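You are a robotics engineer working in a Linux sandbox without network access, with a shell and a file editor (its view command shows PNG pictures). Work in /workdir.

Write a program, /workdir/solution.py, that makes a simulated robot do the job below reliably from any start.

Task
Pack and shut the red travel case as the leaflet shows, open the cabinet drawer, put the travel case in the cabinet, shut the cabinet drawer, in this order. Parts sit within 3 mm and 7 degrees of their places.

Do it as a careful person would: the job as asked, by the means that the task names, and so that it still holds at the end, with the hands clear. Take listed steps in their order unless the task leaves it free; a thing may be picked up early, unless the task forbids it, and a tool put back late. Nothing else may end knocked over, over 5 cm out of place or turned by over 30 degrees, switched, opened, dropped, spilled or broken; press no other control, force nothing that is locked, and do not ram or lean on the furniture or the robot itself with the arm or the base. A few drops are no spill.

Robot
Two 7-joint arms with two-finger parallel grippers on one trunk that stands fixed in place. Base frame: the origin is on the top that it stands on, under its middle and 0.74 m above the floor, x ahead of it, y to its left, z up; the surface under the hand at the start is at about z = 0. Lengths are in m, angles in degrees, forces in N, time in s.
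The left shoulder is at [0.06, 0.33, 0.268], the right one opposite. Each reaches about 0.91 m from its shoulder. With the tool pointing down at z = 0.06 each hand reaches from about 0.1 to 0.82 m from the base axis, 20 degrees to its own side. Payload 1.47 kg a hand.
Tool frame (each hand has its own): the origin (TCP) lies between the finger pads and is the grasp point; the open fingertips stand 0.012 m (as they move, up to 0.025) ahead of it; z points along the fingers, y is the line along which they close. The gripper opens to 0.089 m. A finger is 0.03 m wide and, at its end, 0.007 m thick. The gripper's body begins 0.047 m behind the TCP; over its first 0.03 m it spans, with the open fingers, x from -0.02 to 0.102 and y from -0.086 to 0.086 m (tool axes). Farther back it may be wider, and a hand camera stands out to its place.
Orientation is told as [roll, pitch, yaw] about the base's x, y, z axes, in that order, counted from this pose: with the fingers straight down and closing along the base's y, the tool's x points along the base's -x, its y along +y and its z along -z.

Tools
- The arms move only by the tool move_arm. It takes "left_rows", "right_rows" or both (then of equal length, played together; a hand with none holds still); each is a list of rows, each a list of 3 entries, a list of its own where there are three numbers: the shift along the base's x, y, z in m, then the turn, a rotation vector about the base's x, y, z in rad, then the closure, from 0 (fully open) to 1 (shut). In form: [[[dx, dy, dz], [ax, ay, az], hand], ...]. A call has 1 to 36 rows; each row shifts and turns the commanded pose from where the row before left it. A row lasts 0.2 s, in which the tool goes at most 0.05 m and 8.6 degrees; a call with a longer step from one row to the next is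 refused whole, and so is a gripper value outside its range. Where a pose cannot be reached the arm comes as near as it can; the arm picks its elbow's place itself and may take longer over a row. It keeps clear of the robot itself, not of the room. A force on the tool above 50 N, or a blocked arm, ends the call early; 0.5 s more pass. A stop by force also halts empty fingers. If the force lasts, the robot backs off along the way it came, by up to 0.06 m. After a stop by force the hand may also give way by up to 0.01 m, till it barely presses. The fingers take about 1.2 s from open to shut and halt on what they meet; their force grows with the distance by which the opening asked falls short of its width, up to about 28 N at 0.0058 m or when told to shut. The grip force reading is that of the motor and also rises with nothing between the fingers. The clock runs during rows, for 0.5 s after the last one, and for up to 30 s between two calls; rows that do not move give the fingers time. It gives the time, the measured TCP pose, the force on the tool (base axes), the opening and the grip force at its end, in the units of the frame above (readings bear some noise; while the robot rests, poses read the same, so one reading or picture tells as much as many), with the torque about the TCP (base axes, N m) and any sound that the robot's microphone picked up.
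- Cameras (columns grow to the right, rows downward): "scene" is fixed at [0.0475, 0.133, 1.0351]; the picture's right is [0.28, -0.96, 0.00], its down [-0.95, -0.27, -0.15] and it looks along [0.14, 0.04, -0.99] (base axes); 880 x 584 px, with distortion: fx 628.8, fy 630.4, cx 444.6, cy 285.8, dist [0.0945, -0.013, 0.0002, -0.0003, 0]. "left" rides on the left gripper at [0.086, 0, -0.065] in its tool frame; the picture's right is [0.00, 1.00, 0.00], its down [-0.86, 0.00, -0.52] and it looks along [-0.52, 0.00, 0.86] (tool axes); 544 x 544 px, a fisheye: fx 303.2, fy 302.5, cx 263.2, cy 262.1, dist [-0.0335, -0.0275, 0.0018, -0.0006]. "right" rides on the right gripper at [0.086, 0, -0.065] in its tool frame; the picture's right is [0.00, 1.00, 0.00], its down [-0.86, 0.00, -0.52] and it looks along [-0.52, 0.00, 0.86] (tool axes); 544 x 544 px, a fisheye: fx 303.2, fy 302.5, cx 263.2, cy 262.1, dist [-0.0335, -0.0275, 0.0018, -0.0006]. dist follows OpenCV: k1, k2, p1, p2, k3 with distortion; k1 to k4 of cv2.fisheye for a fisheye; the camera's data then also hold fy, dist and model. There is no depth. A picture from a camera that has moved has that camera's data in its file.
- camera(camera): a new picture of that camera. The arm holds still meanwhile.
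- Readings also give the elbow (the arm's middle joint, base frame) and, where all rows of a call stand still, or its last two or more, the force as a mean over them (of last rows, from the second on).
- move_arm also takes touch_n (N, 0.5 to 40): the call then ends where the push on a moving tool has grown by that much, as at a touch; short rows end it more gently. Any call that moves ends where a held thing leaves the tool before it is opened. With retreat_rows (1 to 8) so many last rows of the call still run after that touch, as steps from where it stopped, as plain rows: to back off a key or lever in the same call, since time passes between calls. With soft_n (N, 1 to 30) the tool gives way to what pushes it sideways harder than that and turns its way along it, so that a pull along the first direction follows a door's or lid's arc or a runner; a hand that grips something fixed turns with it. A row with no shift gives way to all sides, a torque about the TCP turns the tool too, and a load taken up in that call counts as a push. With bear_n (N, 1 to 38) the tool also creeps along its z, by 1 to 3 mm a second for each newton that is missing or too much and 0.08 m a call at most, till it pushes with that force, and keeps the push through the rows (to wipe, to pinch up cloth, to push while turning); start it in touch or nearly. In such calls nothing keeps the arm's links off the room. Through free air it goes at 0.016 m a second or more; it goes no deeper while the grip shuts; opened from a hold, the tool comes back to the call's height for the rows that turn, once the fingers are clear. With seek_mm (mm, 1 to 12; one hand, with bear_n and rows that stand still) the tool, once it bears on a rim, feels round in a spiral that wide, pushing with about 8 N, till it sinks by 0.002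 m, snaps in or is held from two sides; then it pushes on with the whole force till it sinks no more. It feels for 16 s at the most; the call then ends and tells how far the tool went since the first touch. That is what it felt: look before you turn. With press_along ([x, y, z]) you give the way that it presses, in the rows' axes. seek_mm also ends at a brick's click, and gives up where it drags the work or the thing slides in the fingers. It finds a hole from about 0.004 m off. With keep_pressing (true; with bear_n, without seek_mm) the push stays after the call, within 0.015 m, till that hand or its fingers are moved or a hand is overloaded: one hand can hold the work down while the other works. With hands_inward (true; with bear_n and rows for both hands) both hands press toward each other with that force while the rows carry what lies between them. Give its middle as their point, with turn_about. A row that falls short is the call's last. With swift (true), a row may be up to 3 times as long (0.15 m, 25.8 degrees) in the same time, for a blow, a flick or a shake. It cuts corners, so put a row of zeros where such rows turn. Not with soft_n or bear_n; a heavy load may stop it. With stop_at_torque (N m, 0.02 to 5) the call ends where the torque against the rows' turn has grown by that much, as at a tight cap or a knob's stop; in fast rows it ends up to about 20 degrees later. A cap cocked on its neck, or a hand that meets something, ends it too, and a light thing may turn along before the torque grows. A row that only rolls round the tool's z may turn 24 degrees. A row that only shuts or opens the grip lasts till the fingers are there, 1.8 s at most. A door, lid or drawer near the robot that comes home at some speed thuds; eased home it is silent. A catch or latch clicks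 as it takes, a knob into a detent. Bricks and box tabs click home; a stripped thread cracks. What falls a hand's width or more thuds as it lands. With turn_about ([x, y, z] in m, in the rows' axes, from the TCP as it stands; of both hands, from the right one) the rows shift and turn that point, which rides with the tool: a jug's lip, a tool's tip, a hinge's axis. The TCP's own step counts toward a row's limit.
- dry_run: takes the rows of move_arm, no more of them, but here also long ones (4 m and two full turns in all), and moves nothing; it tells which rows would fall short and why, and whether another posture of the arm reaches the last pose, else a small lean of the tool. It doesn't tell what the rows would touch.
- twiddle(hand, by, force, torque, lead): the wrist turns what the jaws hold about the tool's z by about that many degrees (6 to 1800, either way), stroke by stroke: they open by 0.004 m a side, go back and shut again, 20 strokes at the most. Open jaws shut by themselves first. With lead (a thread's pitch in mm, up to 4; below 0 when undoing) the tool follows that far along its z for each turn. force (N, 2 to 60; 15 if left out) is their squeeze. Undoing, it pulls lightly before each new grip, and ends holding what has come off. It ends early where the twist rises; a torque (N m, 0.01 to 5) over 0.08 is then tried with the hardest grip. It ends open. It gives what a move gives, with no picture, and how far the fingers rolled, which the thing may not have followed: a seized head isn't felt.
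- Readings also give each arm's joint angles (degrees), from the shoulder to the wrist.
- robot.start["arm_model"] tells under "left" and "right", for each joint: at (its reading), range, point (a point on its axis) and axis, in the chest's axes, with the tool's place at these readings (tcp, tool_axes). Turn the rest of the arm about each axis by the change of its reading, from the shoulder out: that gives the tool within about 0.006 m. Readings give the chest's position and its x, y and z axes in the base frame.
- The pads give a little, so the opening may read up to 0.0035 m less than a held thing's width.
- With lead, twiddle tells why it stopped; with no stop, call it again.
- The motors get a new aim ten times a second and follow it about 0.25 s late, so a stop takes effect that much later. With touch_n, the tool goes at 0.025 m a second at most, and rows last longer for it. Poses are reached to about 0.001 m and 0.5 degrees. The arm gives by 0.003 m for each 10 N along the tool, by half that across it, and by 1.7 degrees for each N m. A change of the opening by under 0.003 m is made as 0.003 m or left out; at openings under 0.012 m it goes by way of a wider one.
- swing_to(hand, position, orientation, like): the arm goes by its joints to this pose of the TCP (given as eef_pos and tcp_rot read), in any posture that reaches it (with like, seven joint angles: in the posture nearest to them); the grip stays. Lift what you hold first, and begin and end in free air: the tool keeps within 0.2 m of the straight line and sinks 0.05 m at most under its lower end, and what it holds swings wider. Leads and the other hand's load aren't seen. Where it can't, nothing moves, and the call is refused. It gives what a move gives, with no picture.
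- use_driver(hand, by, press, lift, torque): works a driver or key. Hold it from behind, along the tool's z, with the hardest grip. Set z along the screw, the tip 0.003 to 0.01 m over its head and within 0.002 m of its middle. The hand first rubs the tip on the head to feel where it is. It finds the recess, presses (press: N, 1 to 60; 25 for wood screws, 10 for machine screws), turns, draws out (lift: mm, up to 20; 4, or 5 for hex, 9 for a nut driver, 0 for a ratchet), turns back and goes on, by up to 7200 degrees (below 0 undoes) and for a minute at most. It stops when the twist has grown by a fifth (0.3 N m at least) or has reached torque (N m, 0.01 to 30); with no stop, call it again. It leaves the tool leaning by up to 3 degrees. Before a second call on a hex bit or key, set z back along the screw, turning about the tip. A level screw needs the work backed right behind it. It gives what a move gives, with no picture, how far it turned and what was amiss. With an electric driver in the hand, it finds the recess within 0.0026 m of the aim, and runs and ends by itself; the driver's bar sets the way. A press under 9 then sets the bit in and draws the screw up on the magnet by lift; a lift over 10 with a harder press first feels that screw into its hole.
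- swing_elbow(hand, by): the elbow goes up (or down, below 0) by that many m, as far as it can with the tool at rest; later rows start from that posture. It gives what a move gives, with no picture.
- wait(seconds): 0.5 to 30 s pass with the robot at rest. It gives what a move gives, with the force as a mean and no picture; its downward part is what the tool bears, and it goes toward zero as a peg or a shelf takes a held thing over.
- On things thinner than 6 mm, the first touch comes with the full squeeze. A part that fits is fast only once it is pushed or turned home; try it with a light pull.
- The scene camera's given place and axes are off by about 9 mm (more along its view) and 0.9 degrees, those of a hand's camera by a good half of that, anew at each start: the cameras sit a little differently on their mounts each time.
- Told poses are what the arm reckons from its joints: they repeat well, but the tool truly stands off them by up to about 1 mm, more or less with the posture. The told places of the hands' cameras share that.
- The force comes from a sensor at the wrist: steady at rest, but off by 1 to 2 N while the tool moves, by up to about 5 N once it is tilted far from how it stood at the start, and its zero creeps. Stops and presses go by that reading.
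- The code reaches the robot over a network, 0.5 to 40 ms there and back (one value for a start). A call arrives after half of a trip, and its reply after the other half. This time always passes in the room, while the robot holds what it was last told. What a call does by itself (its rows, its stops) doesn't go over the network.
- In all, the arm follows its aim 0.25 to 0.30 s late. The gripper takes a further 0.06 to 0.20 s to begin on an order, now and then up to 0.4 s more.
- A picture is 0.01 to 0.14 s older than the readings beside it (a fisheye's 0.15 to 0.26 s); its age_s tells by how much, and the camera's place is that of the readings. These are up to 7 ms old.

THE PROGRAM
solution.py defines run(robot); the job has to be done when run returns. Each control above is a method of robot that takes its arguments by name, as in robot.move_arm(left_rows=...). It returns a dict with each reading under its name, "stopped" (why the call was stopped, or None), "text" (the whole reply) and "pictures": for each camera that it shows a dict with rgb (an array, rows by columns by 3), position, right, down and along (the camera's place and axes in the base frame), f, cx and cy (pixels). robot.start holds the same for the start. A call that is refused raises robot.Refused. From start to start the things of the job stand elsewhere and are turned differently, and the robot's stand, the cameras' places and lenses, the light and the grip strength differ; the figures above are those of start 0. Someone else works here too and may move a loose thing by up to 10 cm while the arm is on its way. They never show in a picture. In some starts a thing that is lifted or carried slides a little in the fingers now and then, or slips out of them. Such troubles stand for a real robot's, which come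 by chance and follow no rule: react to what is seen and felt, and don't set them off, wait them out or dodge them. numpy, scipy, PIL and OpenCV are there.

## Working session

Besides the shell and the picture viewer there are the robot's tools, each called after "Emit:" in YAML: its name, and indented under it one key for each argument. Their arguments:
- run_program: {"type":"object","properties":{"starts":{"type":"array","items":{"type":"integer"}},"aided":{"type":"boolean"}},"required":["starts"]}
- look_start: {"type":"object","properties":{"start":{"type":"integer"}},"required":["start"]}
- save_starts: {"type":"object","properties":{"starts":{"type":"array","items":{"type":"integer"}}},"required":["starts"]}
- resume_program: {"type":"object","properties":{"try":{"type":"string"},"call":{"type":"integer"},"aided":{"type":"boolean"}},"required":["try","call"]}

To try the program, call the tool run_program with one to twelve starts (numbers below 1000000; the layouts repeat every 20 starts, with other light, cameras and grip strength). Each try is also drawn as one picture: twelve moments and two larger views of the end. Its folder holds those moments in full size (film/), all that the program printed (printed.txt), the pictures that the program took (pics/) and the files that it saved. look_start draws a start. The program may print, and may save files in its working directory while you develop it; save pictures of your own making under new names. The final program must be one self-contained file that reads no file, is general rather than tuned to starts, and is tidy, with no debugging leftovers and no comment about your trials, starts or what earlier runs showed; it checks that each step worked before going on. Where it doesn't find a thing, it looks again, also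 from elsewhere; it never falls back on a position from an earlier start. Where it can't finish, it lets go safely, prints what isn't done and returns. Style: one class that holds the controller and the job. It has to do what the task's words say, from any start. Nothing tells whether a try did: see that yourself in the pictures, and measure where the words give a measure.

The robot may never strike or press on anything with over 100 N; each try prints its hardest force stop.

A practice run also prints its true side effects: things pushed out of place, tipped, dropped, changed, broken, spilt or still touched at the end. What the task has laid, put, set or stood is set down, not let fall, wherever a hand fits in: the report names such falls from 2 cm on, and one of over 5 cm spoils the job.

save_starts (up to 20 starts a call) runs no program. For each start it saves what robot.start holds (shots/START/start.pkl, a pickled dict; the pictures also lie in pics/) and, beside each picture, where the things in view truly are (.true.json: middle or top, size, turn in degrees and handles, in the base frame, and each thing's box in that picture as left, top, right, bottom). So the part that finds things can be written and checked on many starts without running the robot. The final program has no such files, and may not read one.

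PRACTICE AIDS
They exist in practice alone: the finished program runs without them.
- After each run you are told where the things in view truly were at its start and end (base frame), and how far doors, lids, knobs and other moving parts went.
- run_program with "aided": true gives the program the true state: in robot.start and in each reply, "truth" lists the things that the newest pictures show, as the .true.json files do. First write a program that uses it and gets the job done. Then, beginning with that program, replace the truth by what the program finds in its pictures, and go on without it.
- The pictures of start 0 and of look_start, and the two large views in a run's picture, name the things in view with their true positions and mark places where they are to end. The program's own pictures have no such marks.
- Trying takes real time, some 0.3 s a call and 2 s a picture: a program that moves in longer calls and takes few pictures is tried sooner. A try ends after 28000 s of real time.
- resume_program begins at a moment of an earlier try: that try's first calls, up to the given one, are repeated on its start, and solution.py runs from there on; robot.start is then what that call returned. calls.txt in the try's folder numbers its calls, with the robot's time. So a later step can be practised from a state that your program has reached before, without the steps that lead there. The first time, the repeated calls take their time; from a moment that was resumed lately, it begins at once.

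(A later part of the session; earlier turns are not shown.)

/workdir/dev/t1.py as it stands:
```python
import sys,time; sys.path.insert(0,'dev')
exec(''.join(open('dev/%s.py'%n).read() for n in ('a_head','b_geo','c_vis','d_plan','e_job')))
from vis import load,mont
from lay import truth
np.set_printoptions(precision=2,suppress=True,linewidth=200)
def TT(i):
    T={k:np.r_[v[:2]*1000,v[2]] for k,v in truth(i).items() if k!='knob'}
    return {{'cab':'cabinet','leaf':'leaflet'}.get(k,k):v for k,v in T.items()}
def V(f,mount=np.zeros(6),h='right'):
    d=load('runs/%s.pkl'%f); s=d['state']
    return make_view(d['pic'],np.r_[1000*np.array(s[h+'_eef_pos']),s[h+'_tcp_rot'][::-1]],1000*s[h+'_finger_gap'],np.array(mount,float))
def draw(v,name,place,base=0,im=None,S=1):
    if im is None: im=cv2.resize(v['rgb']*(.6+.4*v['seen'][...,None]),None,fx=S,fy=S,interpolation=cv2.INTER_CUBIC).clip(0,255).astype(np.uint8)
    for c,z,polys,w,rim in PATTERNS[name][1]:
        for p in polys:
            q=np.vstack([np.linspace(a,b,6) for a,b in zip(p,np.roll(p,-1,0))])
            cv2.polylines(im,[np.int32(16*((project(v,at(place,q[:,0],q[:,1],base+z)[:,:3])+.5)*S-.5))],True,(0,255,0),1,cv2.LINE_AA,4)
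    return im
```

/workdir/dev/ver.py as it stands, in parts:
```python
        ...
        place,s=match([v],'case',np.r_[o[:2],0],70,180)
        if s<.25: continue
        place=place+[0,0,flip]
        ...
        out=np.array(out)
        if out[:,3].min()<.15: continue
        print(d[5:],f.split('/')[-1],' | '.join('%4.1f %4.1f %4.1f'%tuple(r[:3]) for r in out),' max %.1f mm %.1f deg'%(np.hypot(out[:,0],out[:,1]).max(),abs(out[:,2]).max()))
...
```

Emit:
run_program:
  starts: [236,237,238,239,240,241,242,243]

```text
start 236: the program ran to its end; ended at 1594 s after 1023 calls; force stops 0; side effects: none; picture: runs/122_start236/film.png
truly, at the start (base frame, m): travel case middle [0.315, -0.022, 0.007], turned -14.0 degrees; knurled cuticle pusher middle [0.183, -0.248, 0.02], turned -58.0 degrees; brass ear pick middle [0.264, -0.197, 0.02], turned -58.0 degrees; pocket nail file middle [0.21, -0.231, 0.02], turned -58.0 degrees; fingernail clipper middle [0.155, -0.264, 0.021], turned -58.0 degrees; slant tweezers middle [0.291, -0.18, 0.021], turned -58.0 degrees; toenail clipper middle [0.237, -0.214, 0.022], turned -58.0 degrees; cabinet drawer middle [0.319, 0.276, 0.034], slid to 0.0 (shut 0.0, open 0.135); knurled cuticle pusher elastic middle [0.311, 0.055, 0.009], slid to -0.0 (shut 0.0, open 0.004); brass ear pick elastic middle [0.308, 0.039, 0.009], slid to -0.0 (shut 0.0, open 0.004); one drawer cabinet middle [0.346, 0.285, 0.046], turned -71.0 degrees; travel case lid middle [0.329, 0.034, 0.004], turned to 180.0 degrees (shut 0.0, open 180.0); manicure leaflet middle [0.583, -0.108, 0.133], turned -88.0 degrees; pocket nail file elastic middle [0.304, 0.023, 0.009], slid to -0.0 (shut 0.0, open 0.004); fingernail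 clipper elastic middle [0.298, -0.001, 0.007], slid to -0.0 (shut 0.0, open 0.004); slant tweezers elastic middle [0.294, -0.016, 0.007], slid to -0.0 (shut 0.0, open 0.004)
truly, at the end (base frame, m): cabinet drawer middle [0.34, 0.251, 0.034], slid to -0.0 (shut 0.0, open 0.135)
truly, parts that move: cabinet drawer slides from 0 (shut) to 135 (open) mm: 0 at the start, 0 to 135 on the way, -0 at the end; knurled cuticle pusher elastic slides from 0 (shut) to 4 (open) mm: -0 at the start, -0 to 0.3 on the way, 0.3 at the end; brass ear pick elastic slides from 0 (shut) to 4 (open) mm: -0 at the start, -0 to 0.3 on the way, 0.3 at the end; travel case lid turns from 0 (shut) to 180 (open) degrees: 180 at the start, -0 to 181 on the way, -0 at the end; pocket nail file elastic slides from 0 (shut) to 4 (open) mm: -0 at the start, -0 to 0.3 on the way, 0.3 at the end; fingernail clipper elastic slides from 0 (shut) to 4 (open) mm: -0 at the start, -0 to 0.4 on the way, 0.3 at the end; slant tweezers elastic slides from 0 (shut) to 4 (open) mm: -0 at the start, -0 to 0.5 on the way, 0.4 at the end; toenail clipper elastic slides from 0 (shut) to 4 (open) mm: -0 at the start, -0 to 0.4 on the way, 0.3 at the end
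Done.

start 237: the program ran to its end; ended at 1064 s after 693 calls; force stops 0; side effects: none; picture: runs/122_start237/film.png
truly, at the start (base frame, m): travel case middle [0.221, -0.103, 0.007], turned -1.0 degrees; knurled cuticle pusher middle [0.262, -0.216, 0.02], turned -124.0 degrees; brass ear pick middle [0.341, -0.27, 0.02], turned -124.0 degrees; pocket nail file middle [0.289, -0.234, 0.02], turned -124.0 degrees; fingernail clipper middle [0.236, -0.197, 0.021], turned -124.0 degrees; slant tweezers middle [0.368, -0.288, 0.021], turned -124.0 degrees; toenail clipper middle [0.315, -0.252, 0.022], turned -124.0 degrees; cabinet drawer middle [0.425, 0.082, 0.034], slid to 0.0 (shut 0.0, open 0.135); one drawer cabinet middle [0.454, 0.082, 0.046], turned -90.0 degrees; tool rest middle [0.302, -0.243, 0.009], turned -124.0 degrees; manicure leaflet middle [0.673, -0.199, 0.133], turned -86.0 degrees; travel case lid middle [0.223, -0.045, 0.004], turned to 180.0 degrees (shut 0.0, open 180.0); knurled cuticle pusher elastic middle [0.201, -0.028, 0.009], slid to -0.0 (shut 0.0, open 0.004); brass ear pick elastic middle [0.201, -0.044, 0.009], slid to -0.0 (shut 0.0, open 0.004); pocket nail file elastic middle [0.2, -0.061, 0.009], slid to -0.0 (shut 0.0, open 0.004); fingernail clipper elastic middle [0.2, -0.085, 0.007], slid to -0.0 (shut 0.0, open 0.004)
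truly, at the end (base frame, m): cabinet drawer middle [0.425, 0.082, 0.034], slid to -0.0 (shut 0.0, open 0.135)
truly, parts that move: cabinet drawer slides from 0 (shut) to 135 (open) mm: 0 at the start, 0 to 135 on the way, -0 at the end; travel case lid turns from 0 (shut) to 180 (open) degrees: 180 at the start, -0 to 181 on the way, -0 at the end; knurled cuticle pusher elastic slides from 0 (shut) to 4 (open) mm: -0 at the start, -0 to 0.3 on the way, 0.3 at the end; brass ear pick elastic slides from 0 (shut) to 4 (open) mm: -0 at the start, -0 to 0.3 on the way, 0.3 at the end; pocket nail file elastic slides from 0 (shut) to 4 (open) mm: -0 at the start, -0 to 0.3 on the way, 0.3 at the end; fingernail clipper elastic slides from 0 (shut) to 4 (open) mm: -0 at the start, -0 to 0.5 on the way, 0.3 at the end; toenail clipper elastic slides from 0 (shut) to 4 (open) mm: -0 at the start, -0 to 0.6 on the way, 0.5 at the end; slant tweezers elastic slides from 0 (shut) to 4 (open) mm: -0 at the start, -0 to 0.5 on the way, 0.5 at the end
make room to work: the right arm stopped: stopped in row 1 (right hand): the held thing left the tool; the commanded pose is now the measured one
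Done.

start 238: the program ran to its end; ended at 1659 s after 1054 calls; force stops 0; side effects: none; picture: runs/122_start238/film.png
truly, at the start (base frame, m): travel case middle [0.162, -0.029, 0.007], turned 146.0 degrees; knurled cuticle pusher middle [0.118, -0.198, 0.02], turned -88.0 degrees; brass ear pick middle [0.214, -0.195, 0.02], turned -88.0 degrees; pocket nail file middle [0.15, -0.197, 0.02], turned -88.0 degrees; fingernail clipper middle [0.086, -0.199, 0.021], turned -88.0 degrees; slant tweezers middle [0.246, -0.194, 0.021], turned -88.0 degrees; toenail clipper middle [0.182, -0.196, 0.022], turned -88.0 degrees; cabinet drawer middle [0.329, 0.202, 0.034], slid to 0.0 (shut 0.0, open 0.135); one drawer cabinet middle [0.358, 0.199, 0.046], turned -97.0 degrees; manicure leaflet middle [0.534, -0.217, 0.133], turned -97.0 degrees; toenail clipper elastic middle [0.189, -0.028, 0.008], slid to -0.0 (shut 0.0, open 0.004); slant tweezers elastic middle [0.18, -0.042, 0.007], slid to -0.0 (shut 0.0, open 0.004); fingernail clipper elastic middle [0.171, -0.055, 0.007], slid to -0.0 (shut 0.0, open 0.004); tool rest middle [0.166, -0.196, 0.009], turned -88.0 degrees; pocket nail file elastic middle [0.157, -0.076, 0.009], slid to -0.0 (shut 0.0, open 0.004); brass ear pick elastic middle [0.148, -0.089, 0.009], slid to -0.0 (shut 0.0, open 0.004)
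truly, at the end (base frame, m): cabinet drawer middle [0.329, 0.203, 0.034], slid to 0.0 (shut 0.0, open 0.135)
truly, parts that move: cabinet drawer slides from 0 (shut) to 135 (open) mm: 0 at the start, 0 to 135 on the way, 0 at the end; toenail clipper elastic slides from 0 (shut) to 4 (open) mm: -0 at the start, -0 to 0.4 on the way, 0.3 at the end; slant tweezers elastic slides from 0 (shut) to 4 (open) mm: -0 at the start, -0 to 0.4 on the way, 0.4 at the end; fingernail clipper elastic slides from 0 (shut) to 4 (open) mm: -0 at the start, -0 to 0.5 on the way, 0.3 at the end; pocket nail file elastic slides from 0 (shut) to 4 (open) mm: -0 at the start, -0 to 0.3 on the way, 0.3 at the end; brass ear pick elastic slides from 0 (shut) to 4 (open) mm: -0 at the start, -0 to 0.3 on the way, 0.3 at the end; knurled cuticle pusher elastic slides from 0 (shut) to 4 (open) mm: -0 at the start, -0 to 0.3 on the way, 0.3 at the end; travel case lid turns from 0 (shut) to 180 (open) degrees: 180 at the start, -0 to 181 on the way, -0 at the end
make room to work: the right arm stopped: stopped in row 7 (right hand): the held thing left the tool; the commanded pose is now the measured one
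Done.

start 239: the program ran to its end; ended at 1282 s after 860 calls; force stops 0; side effects: none; picture: runs/122_start239/film.png
truly, at the start (base frame, m): travel case middle [0.27, -0.119, 0.007], turned -21.0 degrees; knurled cuticle pusher middle [0.213, -0.263, 0.02], turned -86.0 degrees; brass ear pick middle [0.309, -0.256, 0.02], turned -86.0 degrees; pocket nail file middle [0.245, -0.261, 0.02], turned -86.0 degrees; fingernail clipper middle [0.181, -0.266, 0.021], turned -86.0 degrees; slant tweezers middle [0.341, -0.254, 0.021], turned -86.0 degrees; toenail clipper middle [0.277, -0.259, 0.022], turned -86.0 degrees; cabinet drawer middle [0.436, 0.198, 0.034], slid to 0.0 (shut 0.0, open 0.135); one drawer cabinet middle [0.465, 0.197, 0.046], turned -93.0 degrees; manicure leaflet middle [0.54, -0.189, 0.133], turned -78.0 degrees; knurled cuticle pusher elastic middle [0.276, -0.042, 0.009], slid to -0.0 (shut 0.0, open 0.004); brass ear pick elastic middle [0.27, -0.057, 0.009], slid to -0.0 (shut 0.0, open 0.004); travel case lid middle [0.29, -0.065, 0.004], turned to 180.0 degrees (shut 0.0, open 180.0); pocket nail file elastic middle [0.264, -0.072, 0.009], slid to -0.0 (shut 0.0, open 0.004); tool rest middle [0.261, -0.26, 0.009], turned -86.0 degrees; fingernail clipper elastic middle [0.255, -0.095, 0.007], slid to -0.0 (shut 0.0, open 0.004)
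truly, at the end (base frame, m): cabinet drawer middle [0.436, 0.199, 0.034], slid to 0.0 (shut 0.0, open 0.135)
truly, parts that move: cabinet drawer slides from 0 (shut) to 135 (open) mm: 0 at the start, 0 to 135 on the way, 0 at the end; knurled cuticle pusher elastic slides from 0 (shut) to 4 (open) mm: -0 at the start, -0 to 0.3 on the way, 0.3 at the end; brass ear pick elastic slides from 0 (shut) to 4 (open) mm: -0 at the start, -0 to 0.3 on the way, 0.3 at the end; travel case lid turns from 0 (shut) to 180 (open) degrees: 180 at the start, -0 to 181 on the way, -0 at the end; pocket nail file elastic slides from 0 (shut) to 4 (open) mm: -0 at the start, -0 to 0.3 on the way, 0.3 at the end; fingernail clipper elastic slides from 0 (shut) to 4 (open) mm: -0 at the start, -0 to 0.4 on the way, 0.3 at the end; toenail clipper elastic slides from 0 (shut) to 4 (open) mm: -0 at the start, -0 to 0.6 on the way, 0.5 at the end; slant tweezers elastic slides from 0 (shut) to 4 (open) mm: -0 at the start, -0 to 0.5 on the way, 0.4 at the end
Done.

start 240: the program ran to its end; ended at 1210 s after 813 calls; force stops 0; side effects: none; picture: runs/122_start240/film.png
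truly, at the start (base frame, m): travel case middle [0.162, 0.135, 0.007], turned 154.0 degrees; knurled cuticle pusher middle [0.143, -0.052, 0.02], turned -118.0 degrees; brass ear pick middle [0.228, -0.097, 0.02], turned -118.0 degrees; pocket nail file middle [0.172, -0.067, 0.02], turned -118.0 degrees; fingernail clipper middle [0.115, -0.037, 0.021], turned -118.0 degrees; slant tweezers middle [0.256, -0.112, 0.021], turned -118.0 degrees; toenail clipper middle [0.2, -0.082, 0.022], turned -118.0 degrees; cabinet drawer middle [0.366, 0.438, 0.034], slid to 0.0 (shut 0.0, open 0.135); manicure leaflet middle [0.57, 0.03, 0.133], turned -88.0 degrees; one drawer cabinet middle [0.393, 0.429, 0.046], turned -108.0 degrees; toenail clipper elastic middle [0.188, 0.139, 0.008], slid to -0.0 (shut 0.0, open 0.004); slant tweezers elastic middle [0.181, 0.124, 0.007], slid to -0.0 (shut 0.0, open 0.004); fingernail clipper elastic middle [0.174, 0.11, 0.007], slid to -0.0 (shut 0.0, open 0.004); pocket nail file elastic middle [0.163, 0.088, 0.009], slid to -0.0 (shut 0.0, open 0.004); brass ear pick elastic middle [0.156, 0.073, 0.009], slid to -0.0 (shut 0.0, open 0.004); knurled cuticle pusher elastic middle [0.149, 0.058, 0.009], slid to -0.0 (shut 0.0, open 0.004)
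truly, at the end (base frame, m): cabinet drawer middle [0.366, 0.438, 0.034], slid to -0.0 (shut 0.0, open 0.135); one drawer cabinet middle [0.393, 0.429, 0.046], turned -107.0 degrees
truly, parts that move: cabinet drawer slides from 0 (shut) to 135 (open) mm: 0 at the start, 0 to 135 on the way, -0 at the end; toenail clipper elastic slides from 0 (shut) to 4 (open) mm: -0 at the start, -0 to 0.4 on the way, 0.3 at the end; slant tweezers elastic slides from 0 (shut) to 4 (open) mm: -0 at the start, -0 to 0.5 on the way, 0.4 at the end; fingernail clipper elastic slides from 0 (shut) to 4 (open) mm: -0 at the start, -0 to 0.4 on the way, 0.2 at the end; pocket nail file elastic slides from 0 (shut) to 4 (open) mm: -0 at the start, -0 to 0.3 on the way, 0.3 at the end; brass ear pick elastic slides from 0 (shut) to 4 (open) mm: -0 at the start, -0 to 0.3 on the way, 0.3 at the end; knurled cuticle pusher elastic slides from 0 (shut) to 4 (open) mm: -0 at the start, -0 to 0.3 on the way, 0.3 at the end; travel case lid turns from 0 (shut) to 180 (open) degrees: 180 at the start, -0 to 181 on the way, -0 at the end
Done.

start 241: the program ran to its end; ended at 1396 s after 934 calls; force stops 0; side effects: none; picture: runs/122_start241/film.png
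truly, at the start (base frame, m): travel case middle [0.329, -0.061, 0.007], turned -35.0 degrees; knurled cuticle pusher middle [0.241, -0.252, 0.02], turned -59.0 degrees; brass ear pick middle [0.323, -0.203, 0.02], turned -59.0 degrees; pocket nail file middle [0.268, -0.235, 0.02], turned -59.0 degrees; fingernail clipper middle [0.213, -0.268, 0.021], turned -59.0 degrees; slant tweezers middle [0.351, -0.186, 0.021], turned -59.0 degrees; toenail clipper middle [0.296, -0.219, 0.022], turned -59.0 degrees; cabinet drawer middle [0.328, 0.252, 0.034], slid to 0.0 (shut 0.0, open 0.135); one drawer cabinet middle [0.356, 0.257, 0.046], turned -81.0 degrees; manicure leaflet middle [0.589, -0.24, 0.133], turned -81.0 degrees; knurled cuticle pusher elastic middle [0.353, 0.013, 0.009], slid to -0.0 (shut 0.0, open 0.004); brass ear pick elastic middle [0.343, -0.001, 0.009], slid to -0.0 (shut 0.0, open 0.004); tool rest middle [0.282, -0.227, 0.009], turned -59.0 degrees; travel case lid middle [0.361, -0.013, 0.004], turned to 180.0 degrees (shut 0.0, open 180.0); pocket nail file elastic middle [0.334, -0.014, 0.009], slid to -0.0 (shut 0.0, open 0.004); fingernail clipper elastic middle [0.32, -0.034, 0.007], slid to -0.0 (shut 0.0, open 0.004)
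truly, at the end (base frame, m): cabinet drawer middle [0.354, 0.253, 0.034], slid to -0.0 (shut 0.0, open 0.135)
truly, parts that move: cabinet drawer slides from 0 (shut) to 135 (open) mm: 0 at the start, 0 to 133.4 on the way, -0 at the end; knurled cuticle pusher elastic slides from 0 (shut) to 4 (open) mm: -0 at the start, -0 to 0.3 on the way, 0.3 at the end; brass ear pick elastic slides from 0 (shut) to 4 (open) mm: -0 at the start, -0 to 0.3 on the way, 0.3 at the end; travel case lid turns from 0 (shut) to 180 (open) degrees: 180 at the start, -0 to 181 on the way, -0 at the end; pocket nail file elastic slides from 0 (shut) to 4 (open) mm: -0 at the start, -0 to 0.3 on the way, 0.3 at the end; fingernail clipper elastic slides from 0 (shut) to 4 (open) mm: -0 at the start, -0 to 0.4 on the way, 0.2 at the end; toenail clipper elastic slides from 0 (shut) to 4 (open) mm: -0 at the start, -0 to 0.4 on the way, 0.3 at the end; slant tweezers elastic slides from 0 (shut) to 4 (open) mm: -0 at the start, -0 to 0.5 on the way, 0.4 at the end
Done.

start 242: the program ran to its end; ended at 1365 s after 894 calls; force stops 0; side effects: none; picture: runs/122_start242/film.png
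truly, at the start (base frame, m): travel case middle [0.295, 0.043, 0.007], turned 86.0 degrees; knurled cuticle pusher middle [0.264, -0.227, 0.02], turned -81.0 degrees; brass ear pick middle [0.359, -0.212, 0.02], turned -81.0 degrees; pocket nail file middle [0.296, -0.222, 0.02], turned -81.0 degrees; fingernail clipper middle [0.233, -0.232, 0.021], turned -81.0 degrees; slant tweezers middle [0.391, -0.206, 0.021], turned -81.0 degrees; toenail clipper middle [0.327, -0.217, 0.022], turned -81.0 degrees; cabinet drawer middle [0.37, 0.321, 0.034], slid to 0.0 (shut 0.0, open 0.135); one drawer cabinet middle [0.396, 0.309, 0.046], turned -115.0 degrees; manicure leaflet middle [0.611, -0.136, 0.133], turned -90.0 degrees; toenail clipper elastic middle [0.309, 0.02, 0.008], slid to -0.0 (shut 0.0, open 0.004); slant tweezers elastic middle [0.292, 0.021, 0.007], slid to -0.0 (shut 0.0, open 0.004); fingernail clipper elastic middle [0.276, 0.022, 0.007], slid to -0.0 (shut 0.0, open 0.004); tool rest middle [0.312, -0.219, 0.009], turned -81.0 degrees; pocket nail file elastic middle [0.252, 0.024, 0.009], slid to -0.0 (shut 0.0, open 0.004); brass ear pick elastic middle [0.236, 0.025, 0.009], slid to -0.0 (shut 0.0, open 0.004)
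truly, at the end (base frame, m): cabinet drawer middle [0.368, 0.32, 0.034], slid to 0.0 (shut 0.0, open 0.135); one drawer cabinet middle [0.394, 0.308, 0.046], turned -114.0 degrees
truly, parts that move: cabinet drawer slides from 0 (shut) to 135 (open) mm: 0 at the start, 0 to 135 on the way, 0 at the end; toenail clipper elastic slides from 0 (shut) to 4 (open) mm: -0 at the start, -0 to 0.4 on the way, 0.3 at the end; slant tweezers elastic slides from 0 (shut) to 4 (open) mm: -0 at the start, -0 to 0.5 on the way, 0.4 at the end; fingernail clipper elastic slides from 0 (shut) to 4 (open) mm: -0 at the start, -0 to 0.4 on the way, 0.3 at the end; pocket nail file elastic slides from 0 (shut) to 4 (open) mm: -0 at the start, -0 to 0.3 on the way, 0.3 at the end; brass ear pick elastic slides from 0 (shut) to 4 (open) mm: -0 at the start, -0 to 0.3 on the way, 0.3 at the end; travel case lid turns from 0 (shut) to 180 (open) degrees: 180 at the start, -0 to 181 on the way, -0 at the end; knurled cuticle pusher elastic slides from 0 (shut) to 4 (open) mm: -0 at the start, -0 to 0.3 on the way, 0.3 at the end
make room to work: the right arm stopped: stopped in row 10 (right hand): the held thing left the tool; the commanded pose is now the measured one
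Done.

start 243: the program ran to its end; ended at 1034 s after 705 calls; force stops 0; side effects: none; picture: runs/122_start243/film.png
truly, at the start (base frame, m): travel case middle [0.315, 0.017, 0.007], turned 7.0 degrees; knurled cuticle pusher middle [0.314, -0.146, 0.02], turned -121.0 degrees; brass ear pick middle [0.396, -0.196, 0.02], turned -121.0 degrees; pocket nail file middle [0.341, -0.163, 0.02], turned -121.0 degrees; fingernail clipper middle [0.286, -0.129, 0.021], turned -121.0 degrees; slant tweezers middle [0.423, -0.213, 0.021], turned -121.0 degrees; toenail clipper middle [0.368, -0.179, 0.022], turned -121.0 degrees; cabinet drawer middle [0.47, 0.379, 0.034], slid to 0.0 (shut 0.0, open 0.135); manicure leaflet middle [0.603, -0.066, 0.133], turned -94.0 degrees; tool rest middle [0.355, -0.171, 0.009], turned -121.0 degrees; toenail clipper elastic middle [0.296, -0.001, 0.008], slid to -0.0 (shut 0.0, open 0.004); slant tweezers elastic middle [0.294, 0.016, 0.007], slid to -0.0 (shut 0.0, open 0.004); one drawer cabinet middle [0.499, 0.382, 0.046], turned -84.0 degrees; fingernail clipper elastic middle [0.292, 0.031, 0.007], slid to -0.0 (shut 0.0, open 0.004); pocket nail file elastic middle [0.289, 0.056, 0.009], slid to -0.0 (shut 0.0, open 0.004); travel case lid middle [0.309, 0.075, 0.004], turned to 180.0 degrees (shut 0.0, open 180.0)
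truly, at the end (base frame, m): travel case middle [0.464, 0.38, 0.03], turned -84.0 degrees; cabinet drawer middle [0.47, 0.379, 0.034], slid to 0.0 (shut 0.0, open 0.135); travel case lid middle [0.464, 0.38, 0.046], turned to -0.0 degrees (shut 0.0, open 180.0); one drawer cabinet middle [0.498, 0.382, 0.046], turned -84.0 degrees
truly, parts that move: cabinet drawer slides from 0 (shut) to 135 (open) mm: 0 at the start, 0 to 135 on the way, 0 at the end; toenail clipper elastic slides from 0 (shut) to 4 (open) mm: -0 at the start, -0 to 0.5 on the way, 0.4 at the end; slant tweezers elastic slides from 0 (shut) to 4 (open) mm: -0 at the start, -0 to 0.5 on the way, 0.4 at the end; fingernail clipper elastic slides from 0 (shut) to 4 (open) mm: -0 at the start, -0 to 0.5 on the way, 0.4 at the end; pocket nail file elastic slides from 0 (shut) to 4 (open) mm: -0 at the start, -0 to 0.3 on the way, 0.3 at the end; travel case lid turns from 0 (shut) to 180 (open) degrees: 180 at the start, -0 to 181 on the way, -0 at the end; knurled cuticle pusher elastic slides from 0 (shut) to 4 (open) mm: -0 at the start, -0 to 0.3 on the way, 0.3 at the end; brass ear pick elastic slides from 0 (shut) to 4 (open) mm: -0 at the start, -0 to 0.3 on the way, 0.3 at the end
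calibrate the left hand's camera: the views of the case disagree
Done.
```

```bash
cd /workdir; python dev/ver.py 122; python - <<'E'
import cv2, glob, numpy as np
ims=[]
for d in sorted(glob.glob('/workdir/runs/117_start*')+glob.glob('/workdir/runs/122_start*'), key=lambda d:int(d.split('start')[1])):
    f=cv2.imread(d+'/film.png')
    im=cv2.resize(f[600:1000,18:620],(301,200),interpolation=cv2.INTER_AREA)
    cv2.putText(im,d.split('start')[1],(5,20),0,.7,(0,255,255),2); ims.append(im)
cv2.imwrite('/workdir/v/ends.png',np.vstack([np.hstack(ims[i:i+5]) for i in range(0,20,5)]))
E
```

```text
122_start236 893_right.png -0.0  0.0  1.5 | -0.0 -1.2  0.5 |  1.2  0.8  0.0 |  1.2  1.2 -1.0 |  1.2  1.2 -1.0 |  1.6  0.8  0.0  max 1.8 mm 1.5 deg
122_start237 611_right.png  0.4  0.4 -0.5 |  0.4 -0.8  1.0 | -0.8  0.8  1.5 |  0.8  0.4  0.0 | -0.4  1.2  0.0 |  1.2  1.6  0.0  max 2.0 mm 1.5 deg
122_start238 935_right.png  1.2  0.4 -1.5 |  1.6 -0.0  0.5 |  1.6  0.8  1.0 |  1.6  0.4  0.0 |  1.6  0.8 -1.0 |  1.6  0.8  0.0  max 1.8 mm 1.5 deg
122_start239 725_left.png  0.8  0.8  0.0 | -0.0 -0.4  0.0 | -0.4 -0.0  2.0 |  1.6 -0.0  0.0 | -0.4  1.2  1.0 |  1.2  0.4  0.0  max 1.6 mm 2.0 deg
122_start240 736_left.png  0.4 -0.0  0.0 |  0.8 -0.8  0.0 |  1.2  0.4  2.0 |  2.0  0.4  0.0 |  1.2  0.0 -1.0 |  1.2  0.4  0.5  max 2.0 mm 2.0 deg
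runs/122_start241 no picture
122_start242 820_right.png  0.8  0.4 -1.0 |  0.4 -0.4  0.0 |  1.2  0.8  2.0 |  1.2  0.4  0.0 |  1.2  0.8  0.0 |  0.8  0.4  0.0  max 1.4 mm 2.0 deg
122_start243 626_right.png  0.0  0.8  0.0 |  0.8 -0.8  0.5 | -1.2  0.4  0.0 |  0.0 -0.0  0.0 | -0.0  1.2 -1.0 | -0.4  0.4  0.0  max 1.3 mm 1.0 deg
```

View /workdir/v/a.png

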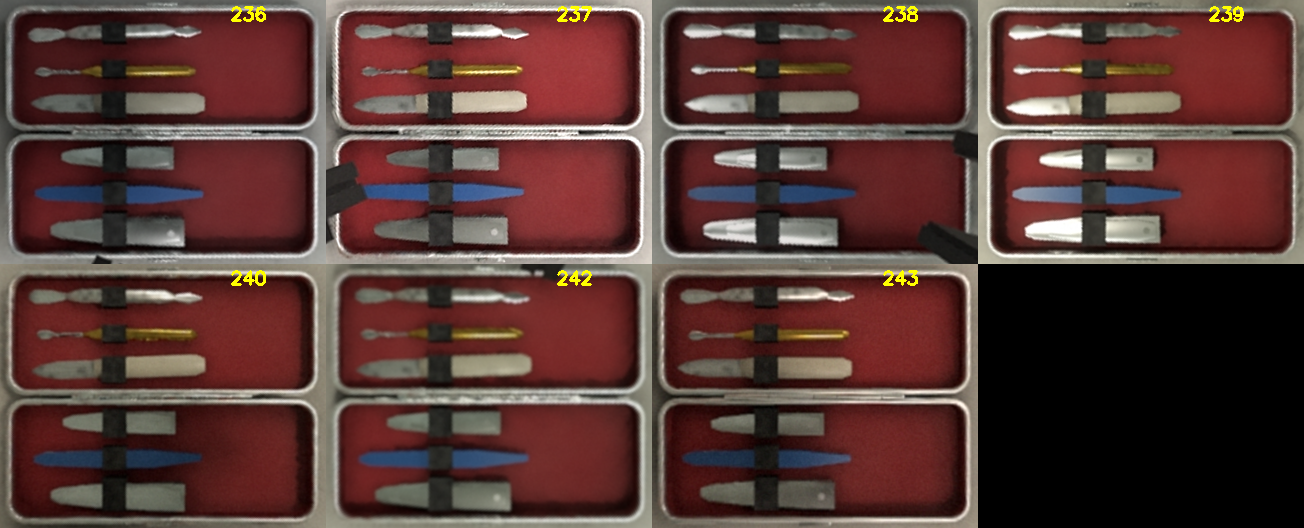

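View /workdir/v/ends.png

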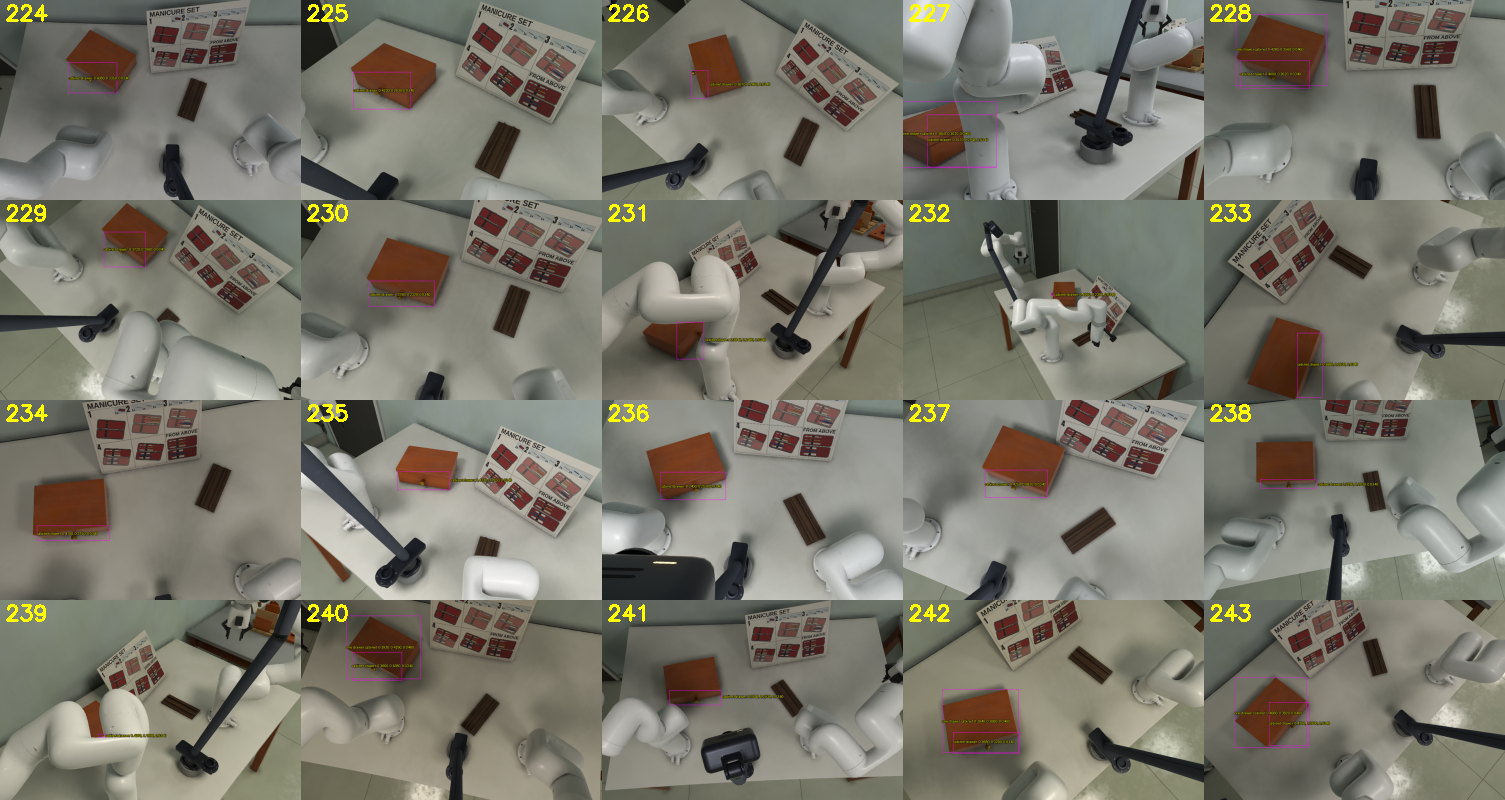

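```bash
cd /workdir && python - <<'E'
import glob,cv2,numpy as np
d='/workdir/runs/122_start241'
fs=sorted(glob.glob(d+'/pics/*.png'),key=lambda f:int(f.split('/')[-1].split('_')[0]))
fs=[f for f in fs if not f.split('/')[-1].startswith('000')]
cams=[int(l.split()[0]) for l in open(d+'/calls.txt') if 'camera' in l]
ims=[]
for f,c in list(zip(fs,cams))[-28:]:
    im=cv2.resize(cv2.imread(f),(220,220),interpolation=cv2.INTER_AREA); cv2.putText(im,f.split('/')[-1][:-4]+' c%d'%c,(3,16),0,.5,(0,255,255),1); ims.append(im)
cv2.imwrite('/workdir/v/a.png',np.vstack([np.hstack(ims[i:i+7]) for i in range(0,28,7)]))
E
```

```text
(no output)
```

View /workdir/v/a.png

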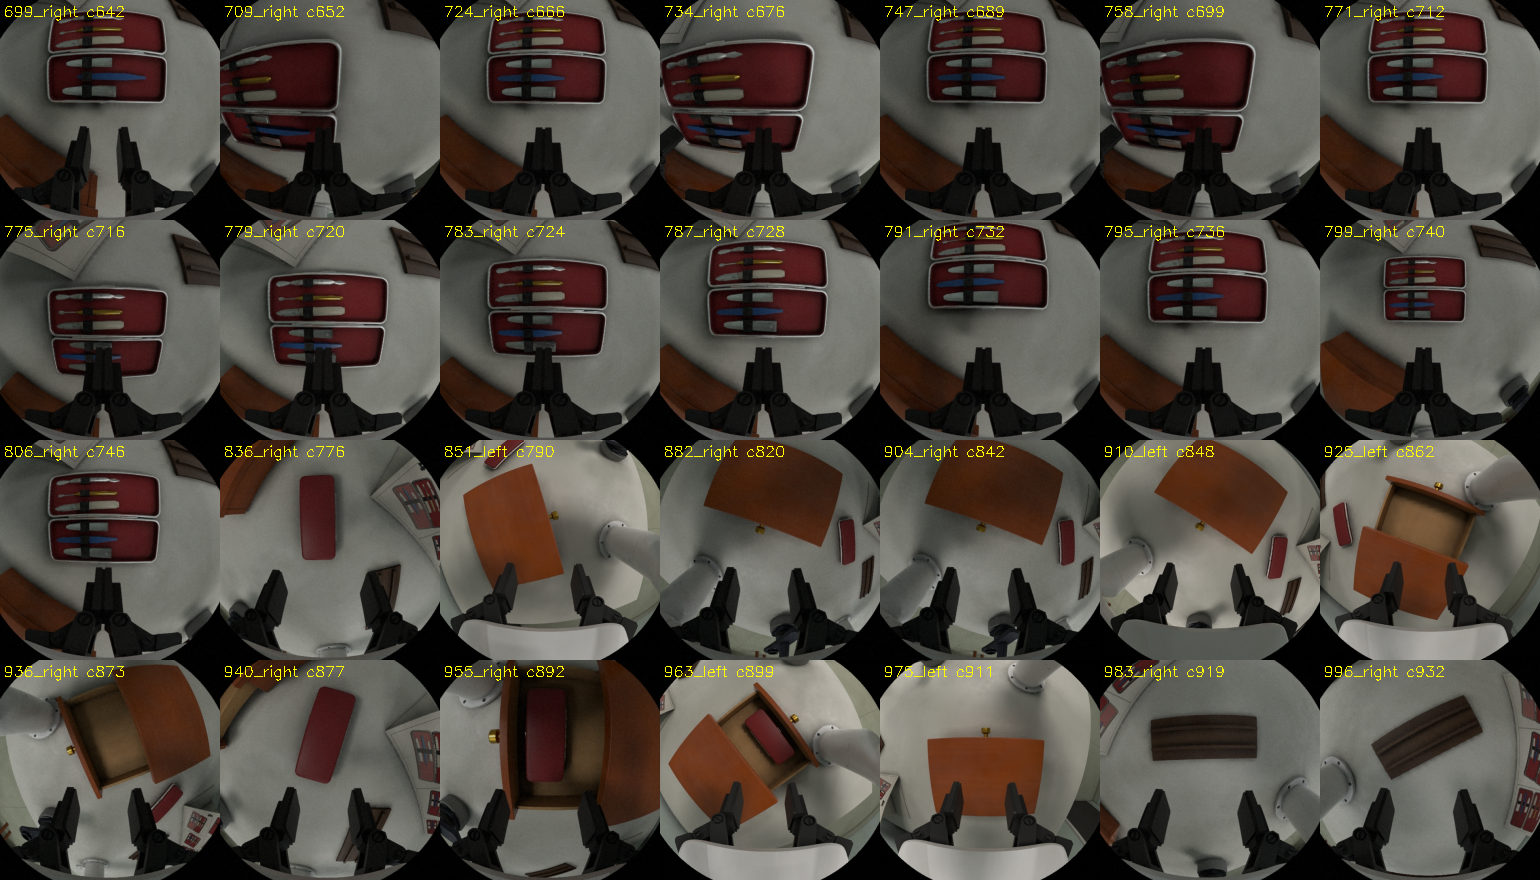

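```bash
cd /workdir && sed 's/if s<.25: continue/if s<.12: continue/; s/out\[:,3\].min()<.15/out[:,3].min()<.1/' dev/ver.py > dev/ver2.py && python dev/ver2.py 122 241; python - <<'E'
import cv2, glob, numpy as np
ims=[]
for d in sorted(glob.glob('/workdir/runs/117_start*')+glob.glob('/workdir/runs/122_start*'), key=lambda d:int(d.split('start')[1])):
    fs=sorted(glob.glob(d+'/pics/*.png'),key=lambda f:int(f.split('/')[-1].split('_')[0]))
    for f in fs[::-1]:
        im=cv2.imread(f); b,g,r=np.moveaxis(cv2.GaussianBlur(im,(0,0),2).astype(float)+3,2,0)
        red=((np.log(r/g)>.45)&(np.log(g/b)<.15))[120:400,150:400]
        n,l,st,_=cv2.connectedComponentsWithStats(cv2.erode(red.astype(np.uint8),np.ones((9,9))))
        if n>1 and st[1:,4].max()>2500: break
    im=cv2.resize(im,(270,270),interpolation=cv2.INTER_AREA); cv2.putText(im,d.split('start')[1]+' '+f.split('/')[-1][:-4],(5,20),0,.55,(0,255,255),2); ims.append(im)
cv2.imwrite('/workdir/v/in.png',np.vstack([np.hstack(ims[i:i+5]) for i in range(0,20,5)]))
E
```

```text
122_start241 799_right.png  0.8  0.4  0.0 |  1.2 -0.8  1.0 |  0.0  0.4  2.5 |  1.2  0.0  0.0 |  1.2  1.2  0.0 |  0.0  0.8  1.5  max 1.7 mm 2.5 deg
```

View /workdir/v/in.png

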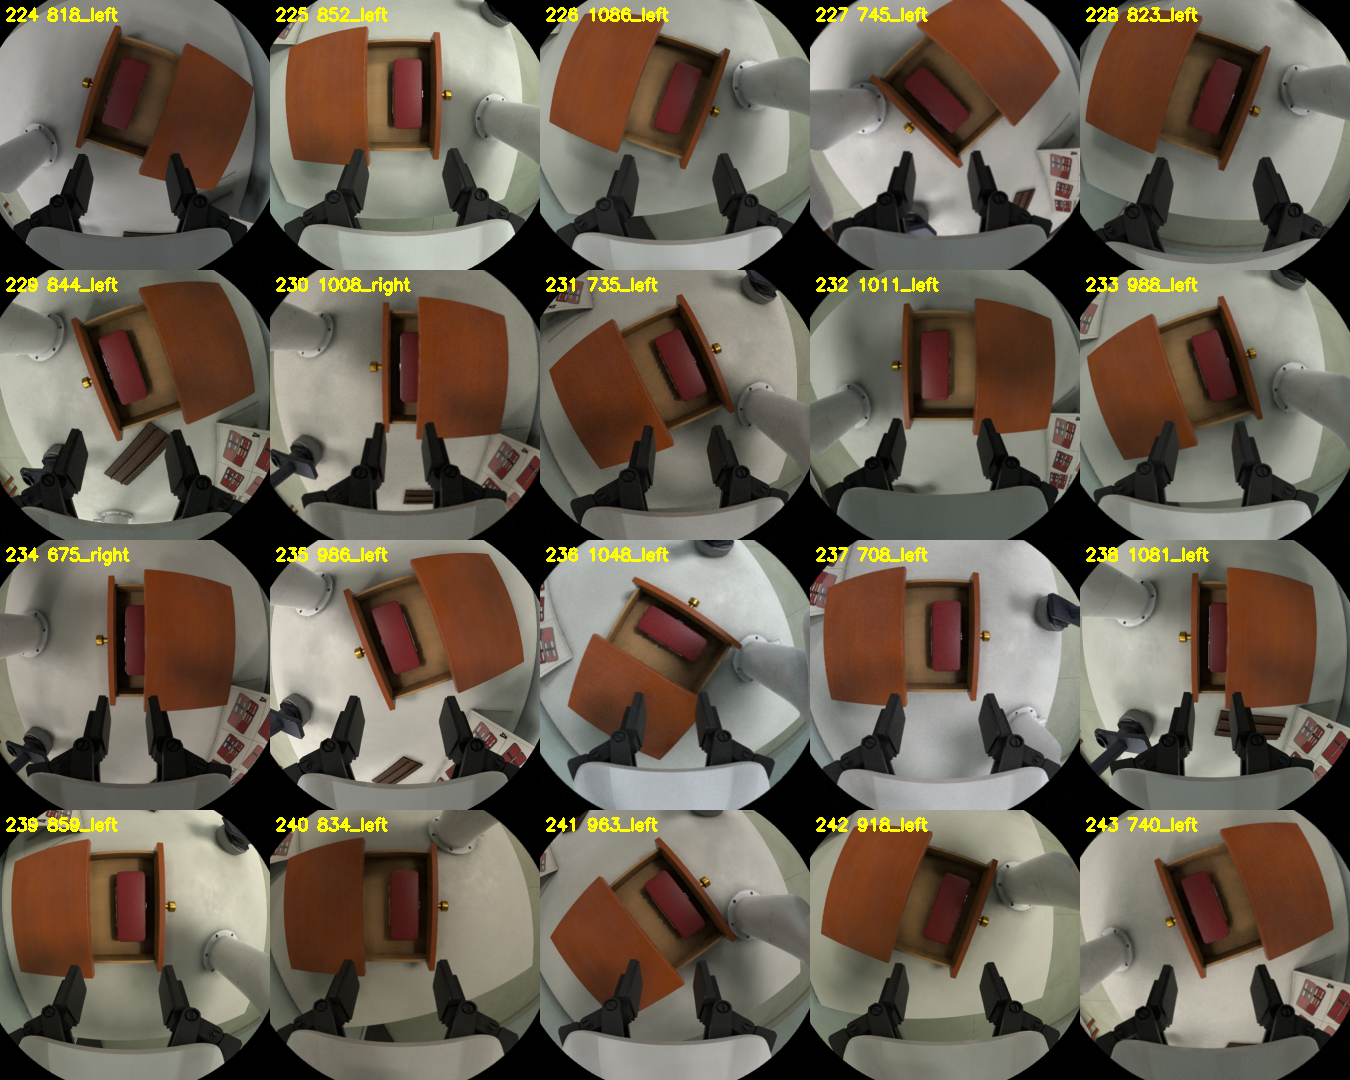

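```bash
cd /workdir && cmp solution.py dev/final117.py && echo same; grep -nE "open\(|pickle|truth|import (os|sys|json)" solution.py; grep -c '^class ' solution.py; for s in 237 238 242; do grep -n -i "left the tool\|stop" runs/122_start$s/calls.txt | head -3; done; python - <<'E'
import glob,cv2,numpy as np
rows=[]
for s in (237,238,242):
    d=f'/workdir/runs/122_start{s}'
    fs=sorted(glob.glob(d+'/pics/*.png'),key=lambda f:int(f.split('/')[-1].split('_')[0]))
    fs=[f for f in fs if not f.split('/')[-1].startswith('000')]
    cams=[int(l.split()[0]) for l in open(d+'/calls.txt') if 'camera' in l]
    ims=[]
    for f,c in list(zip(fs,cams))[9:18]:
        im=cv2.resize(cv2.imread(f),(175,175),interpolation=cv2.INTER_AREA); cv2.putText(im,'%d c%d'%(s,c),(3,16),0,.5,(0,255,255),1); ims.append(im)
    rows.append(np.hstack(ims))
cv2.imwrite('/workdir/v/a.png',np.vstack(rows))
E
```

```text
same
1
```

View /workdir/v/a.png

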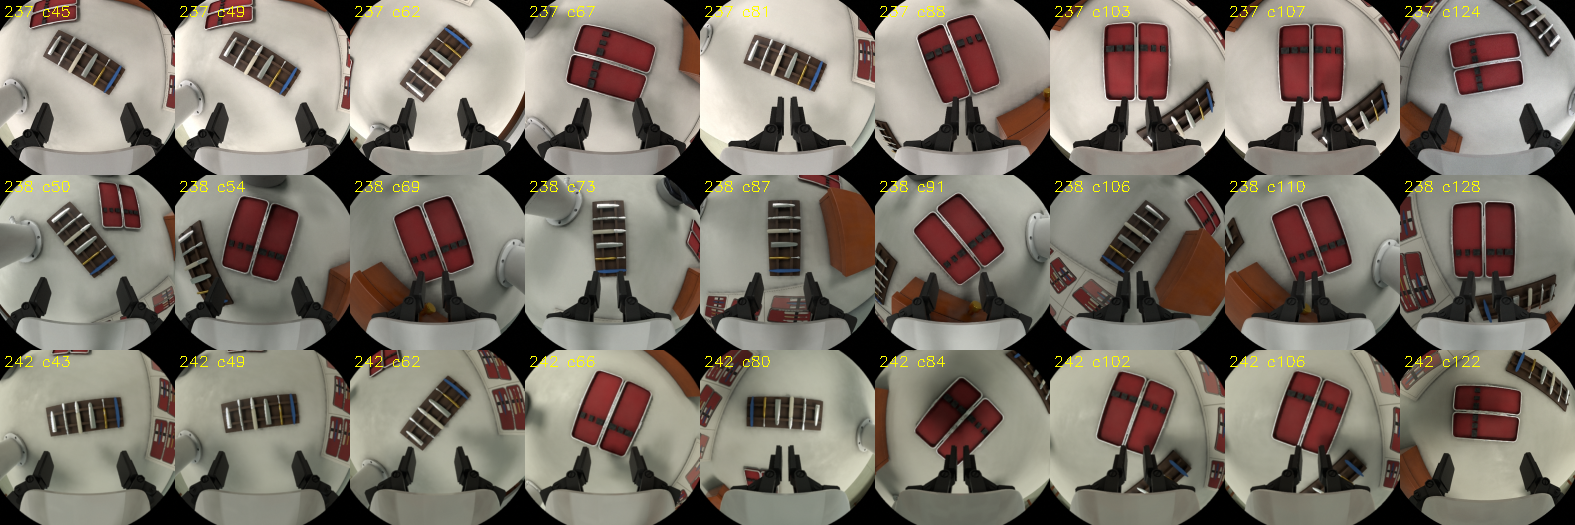

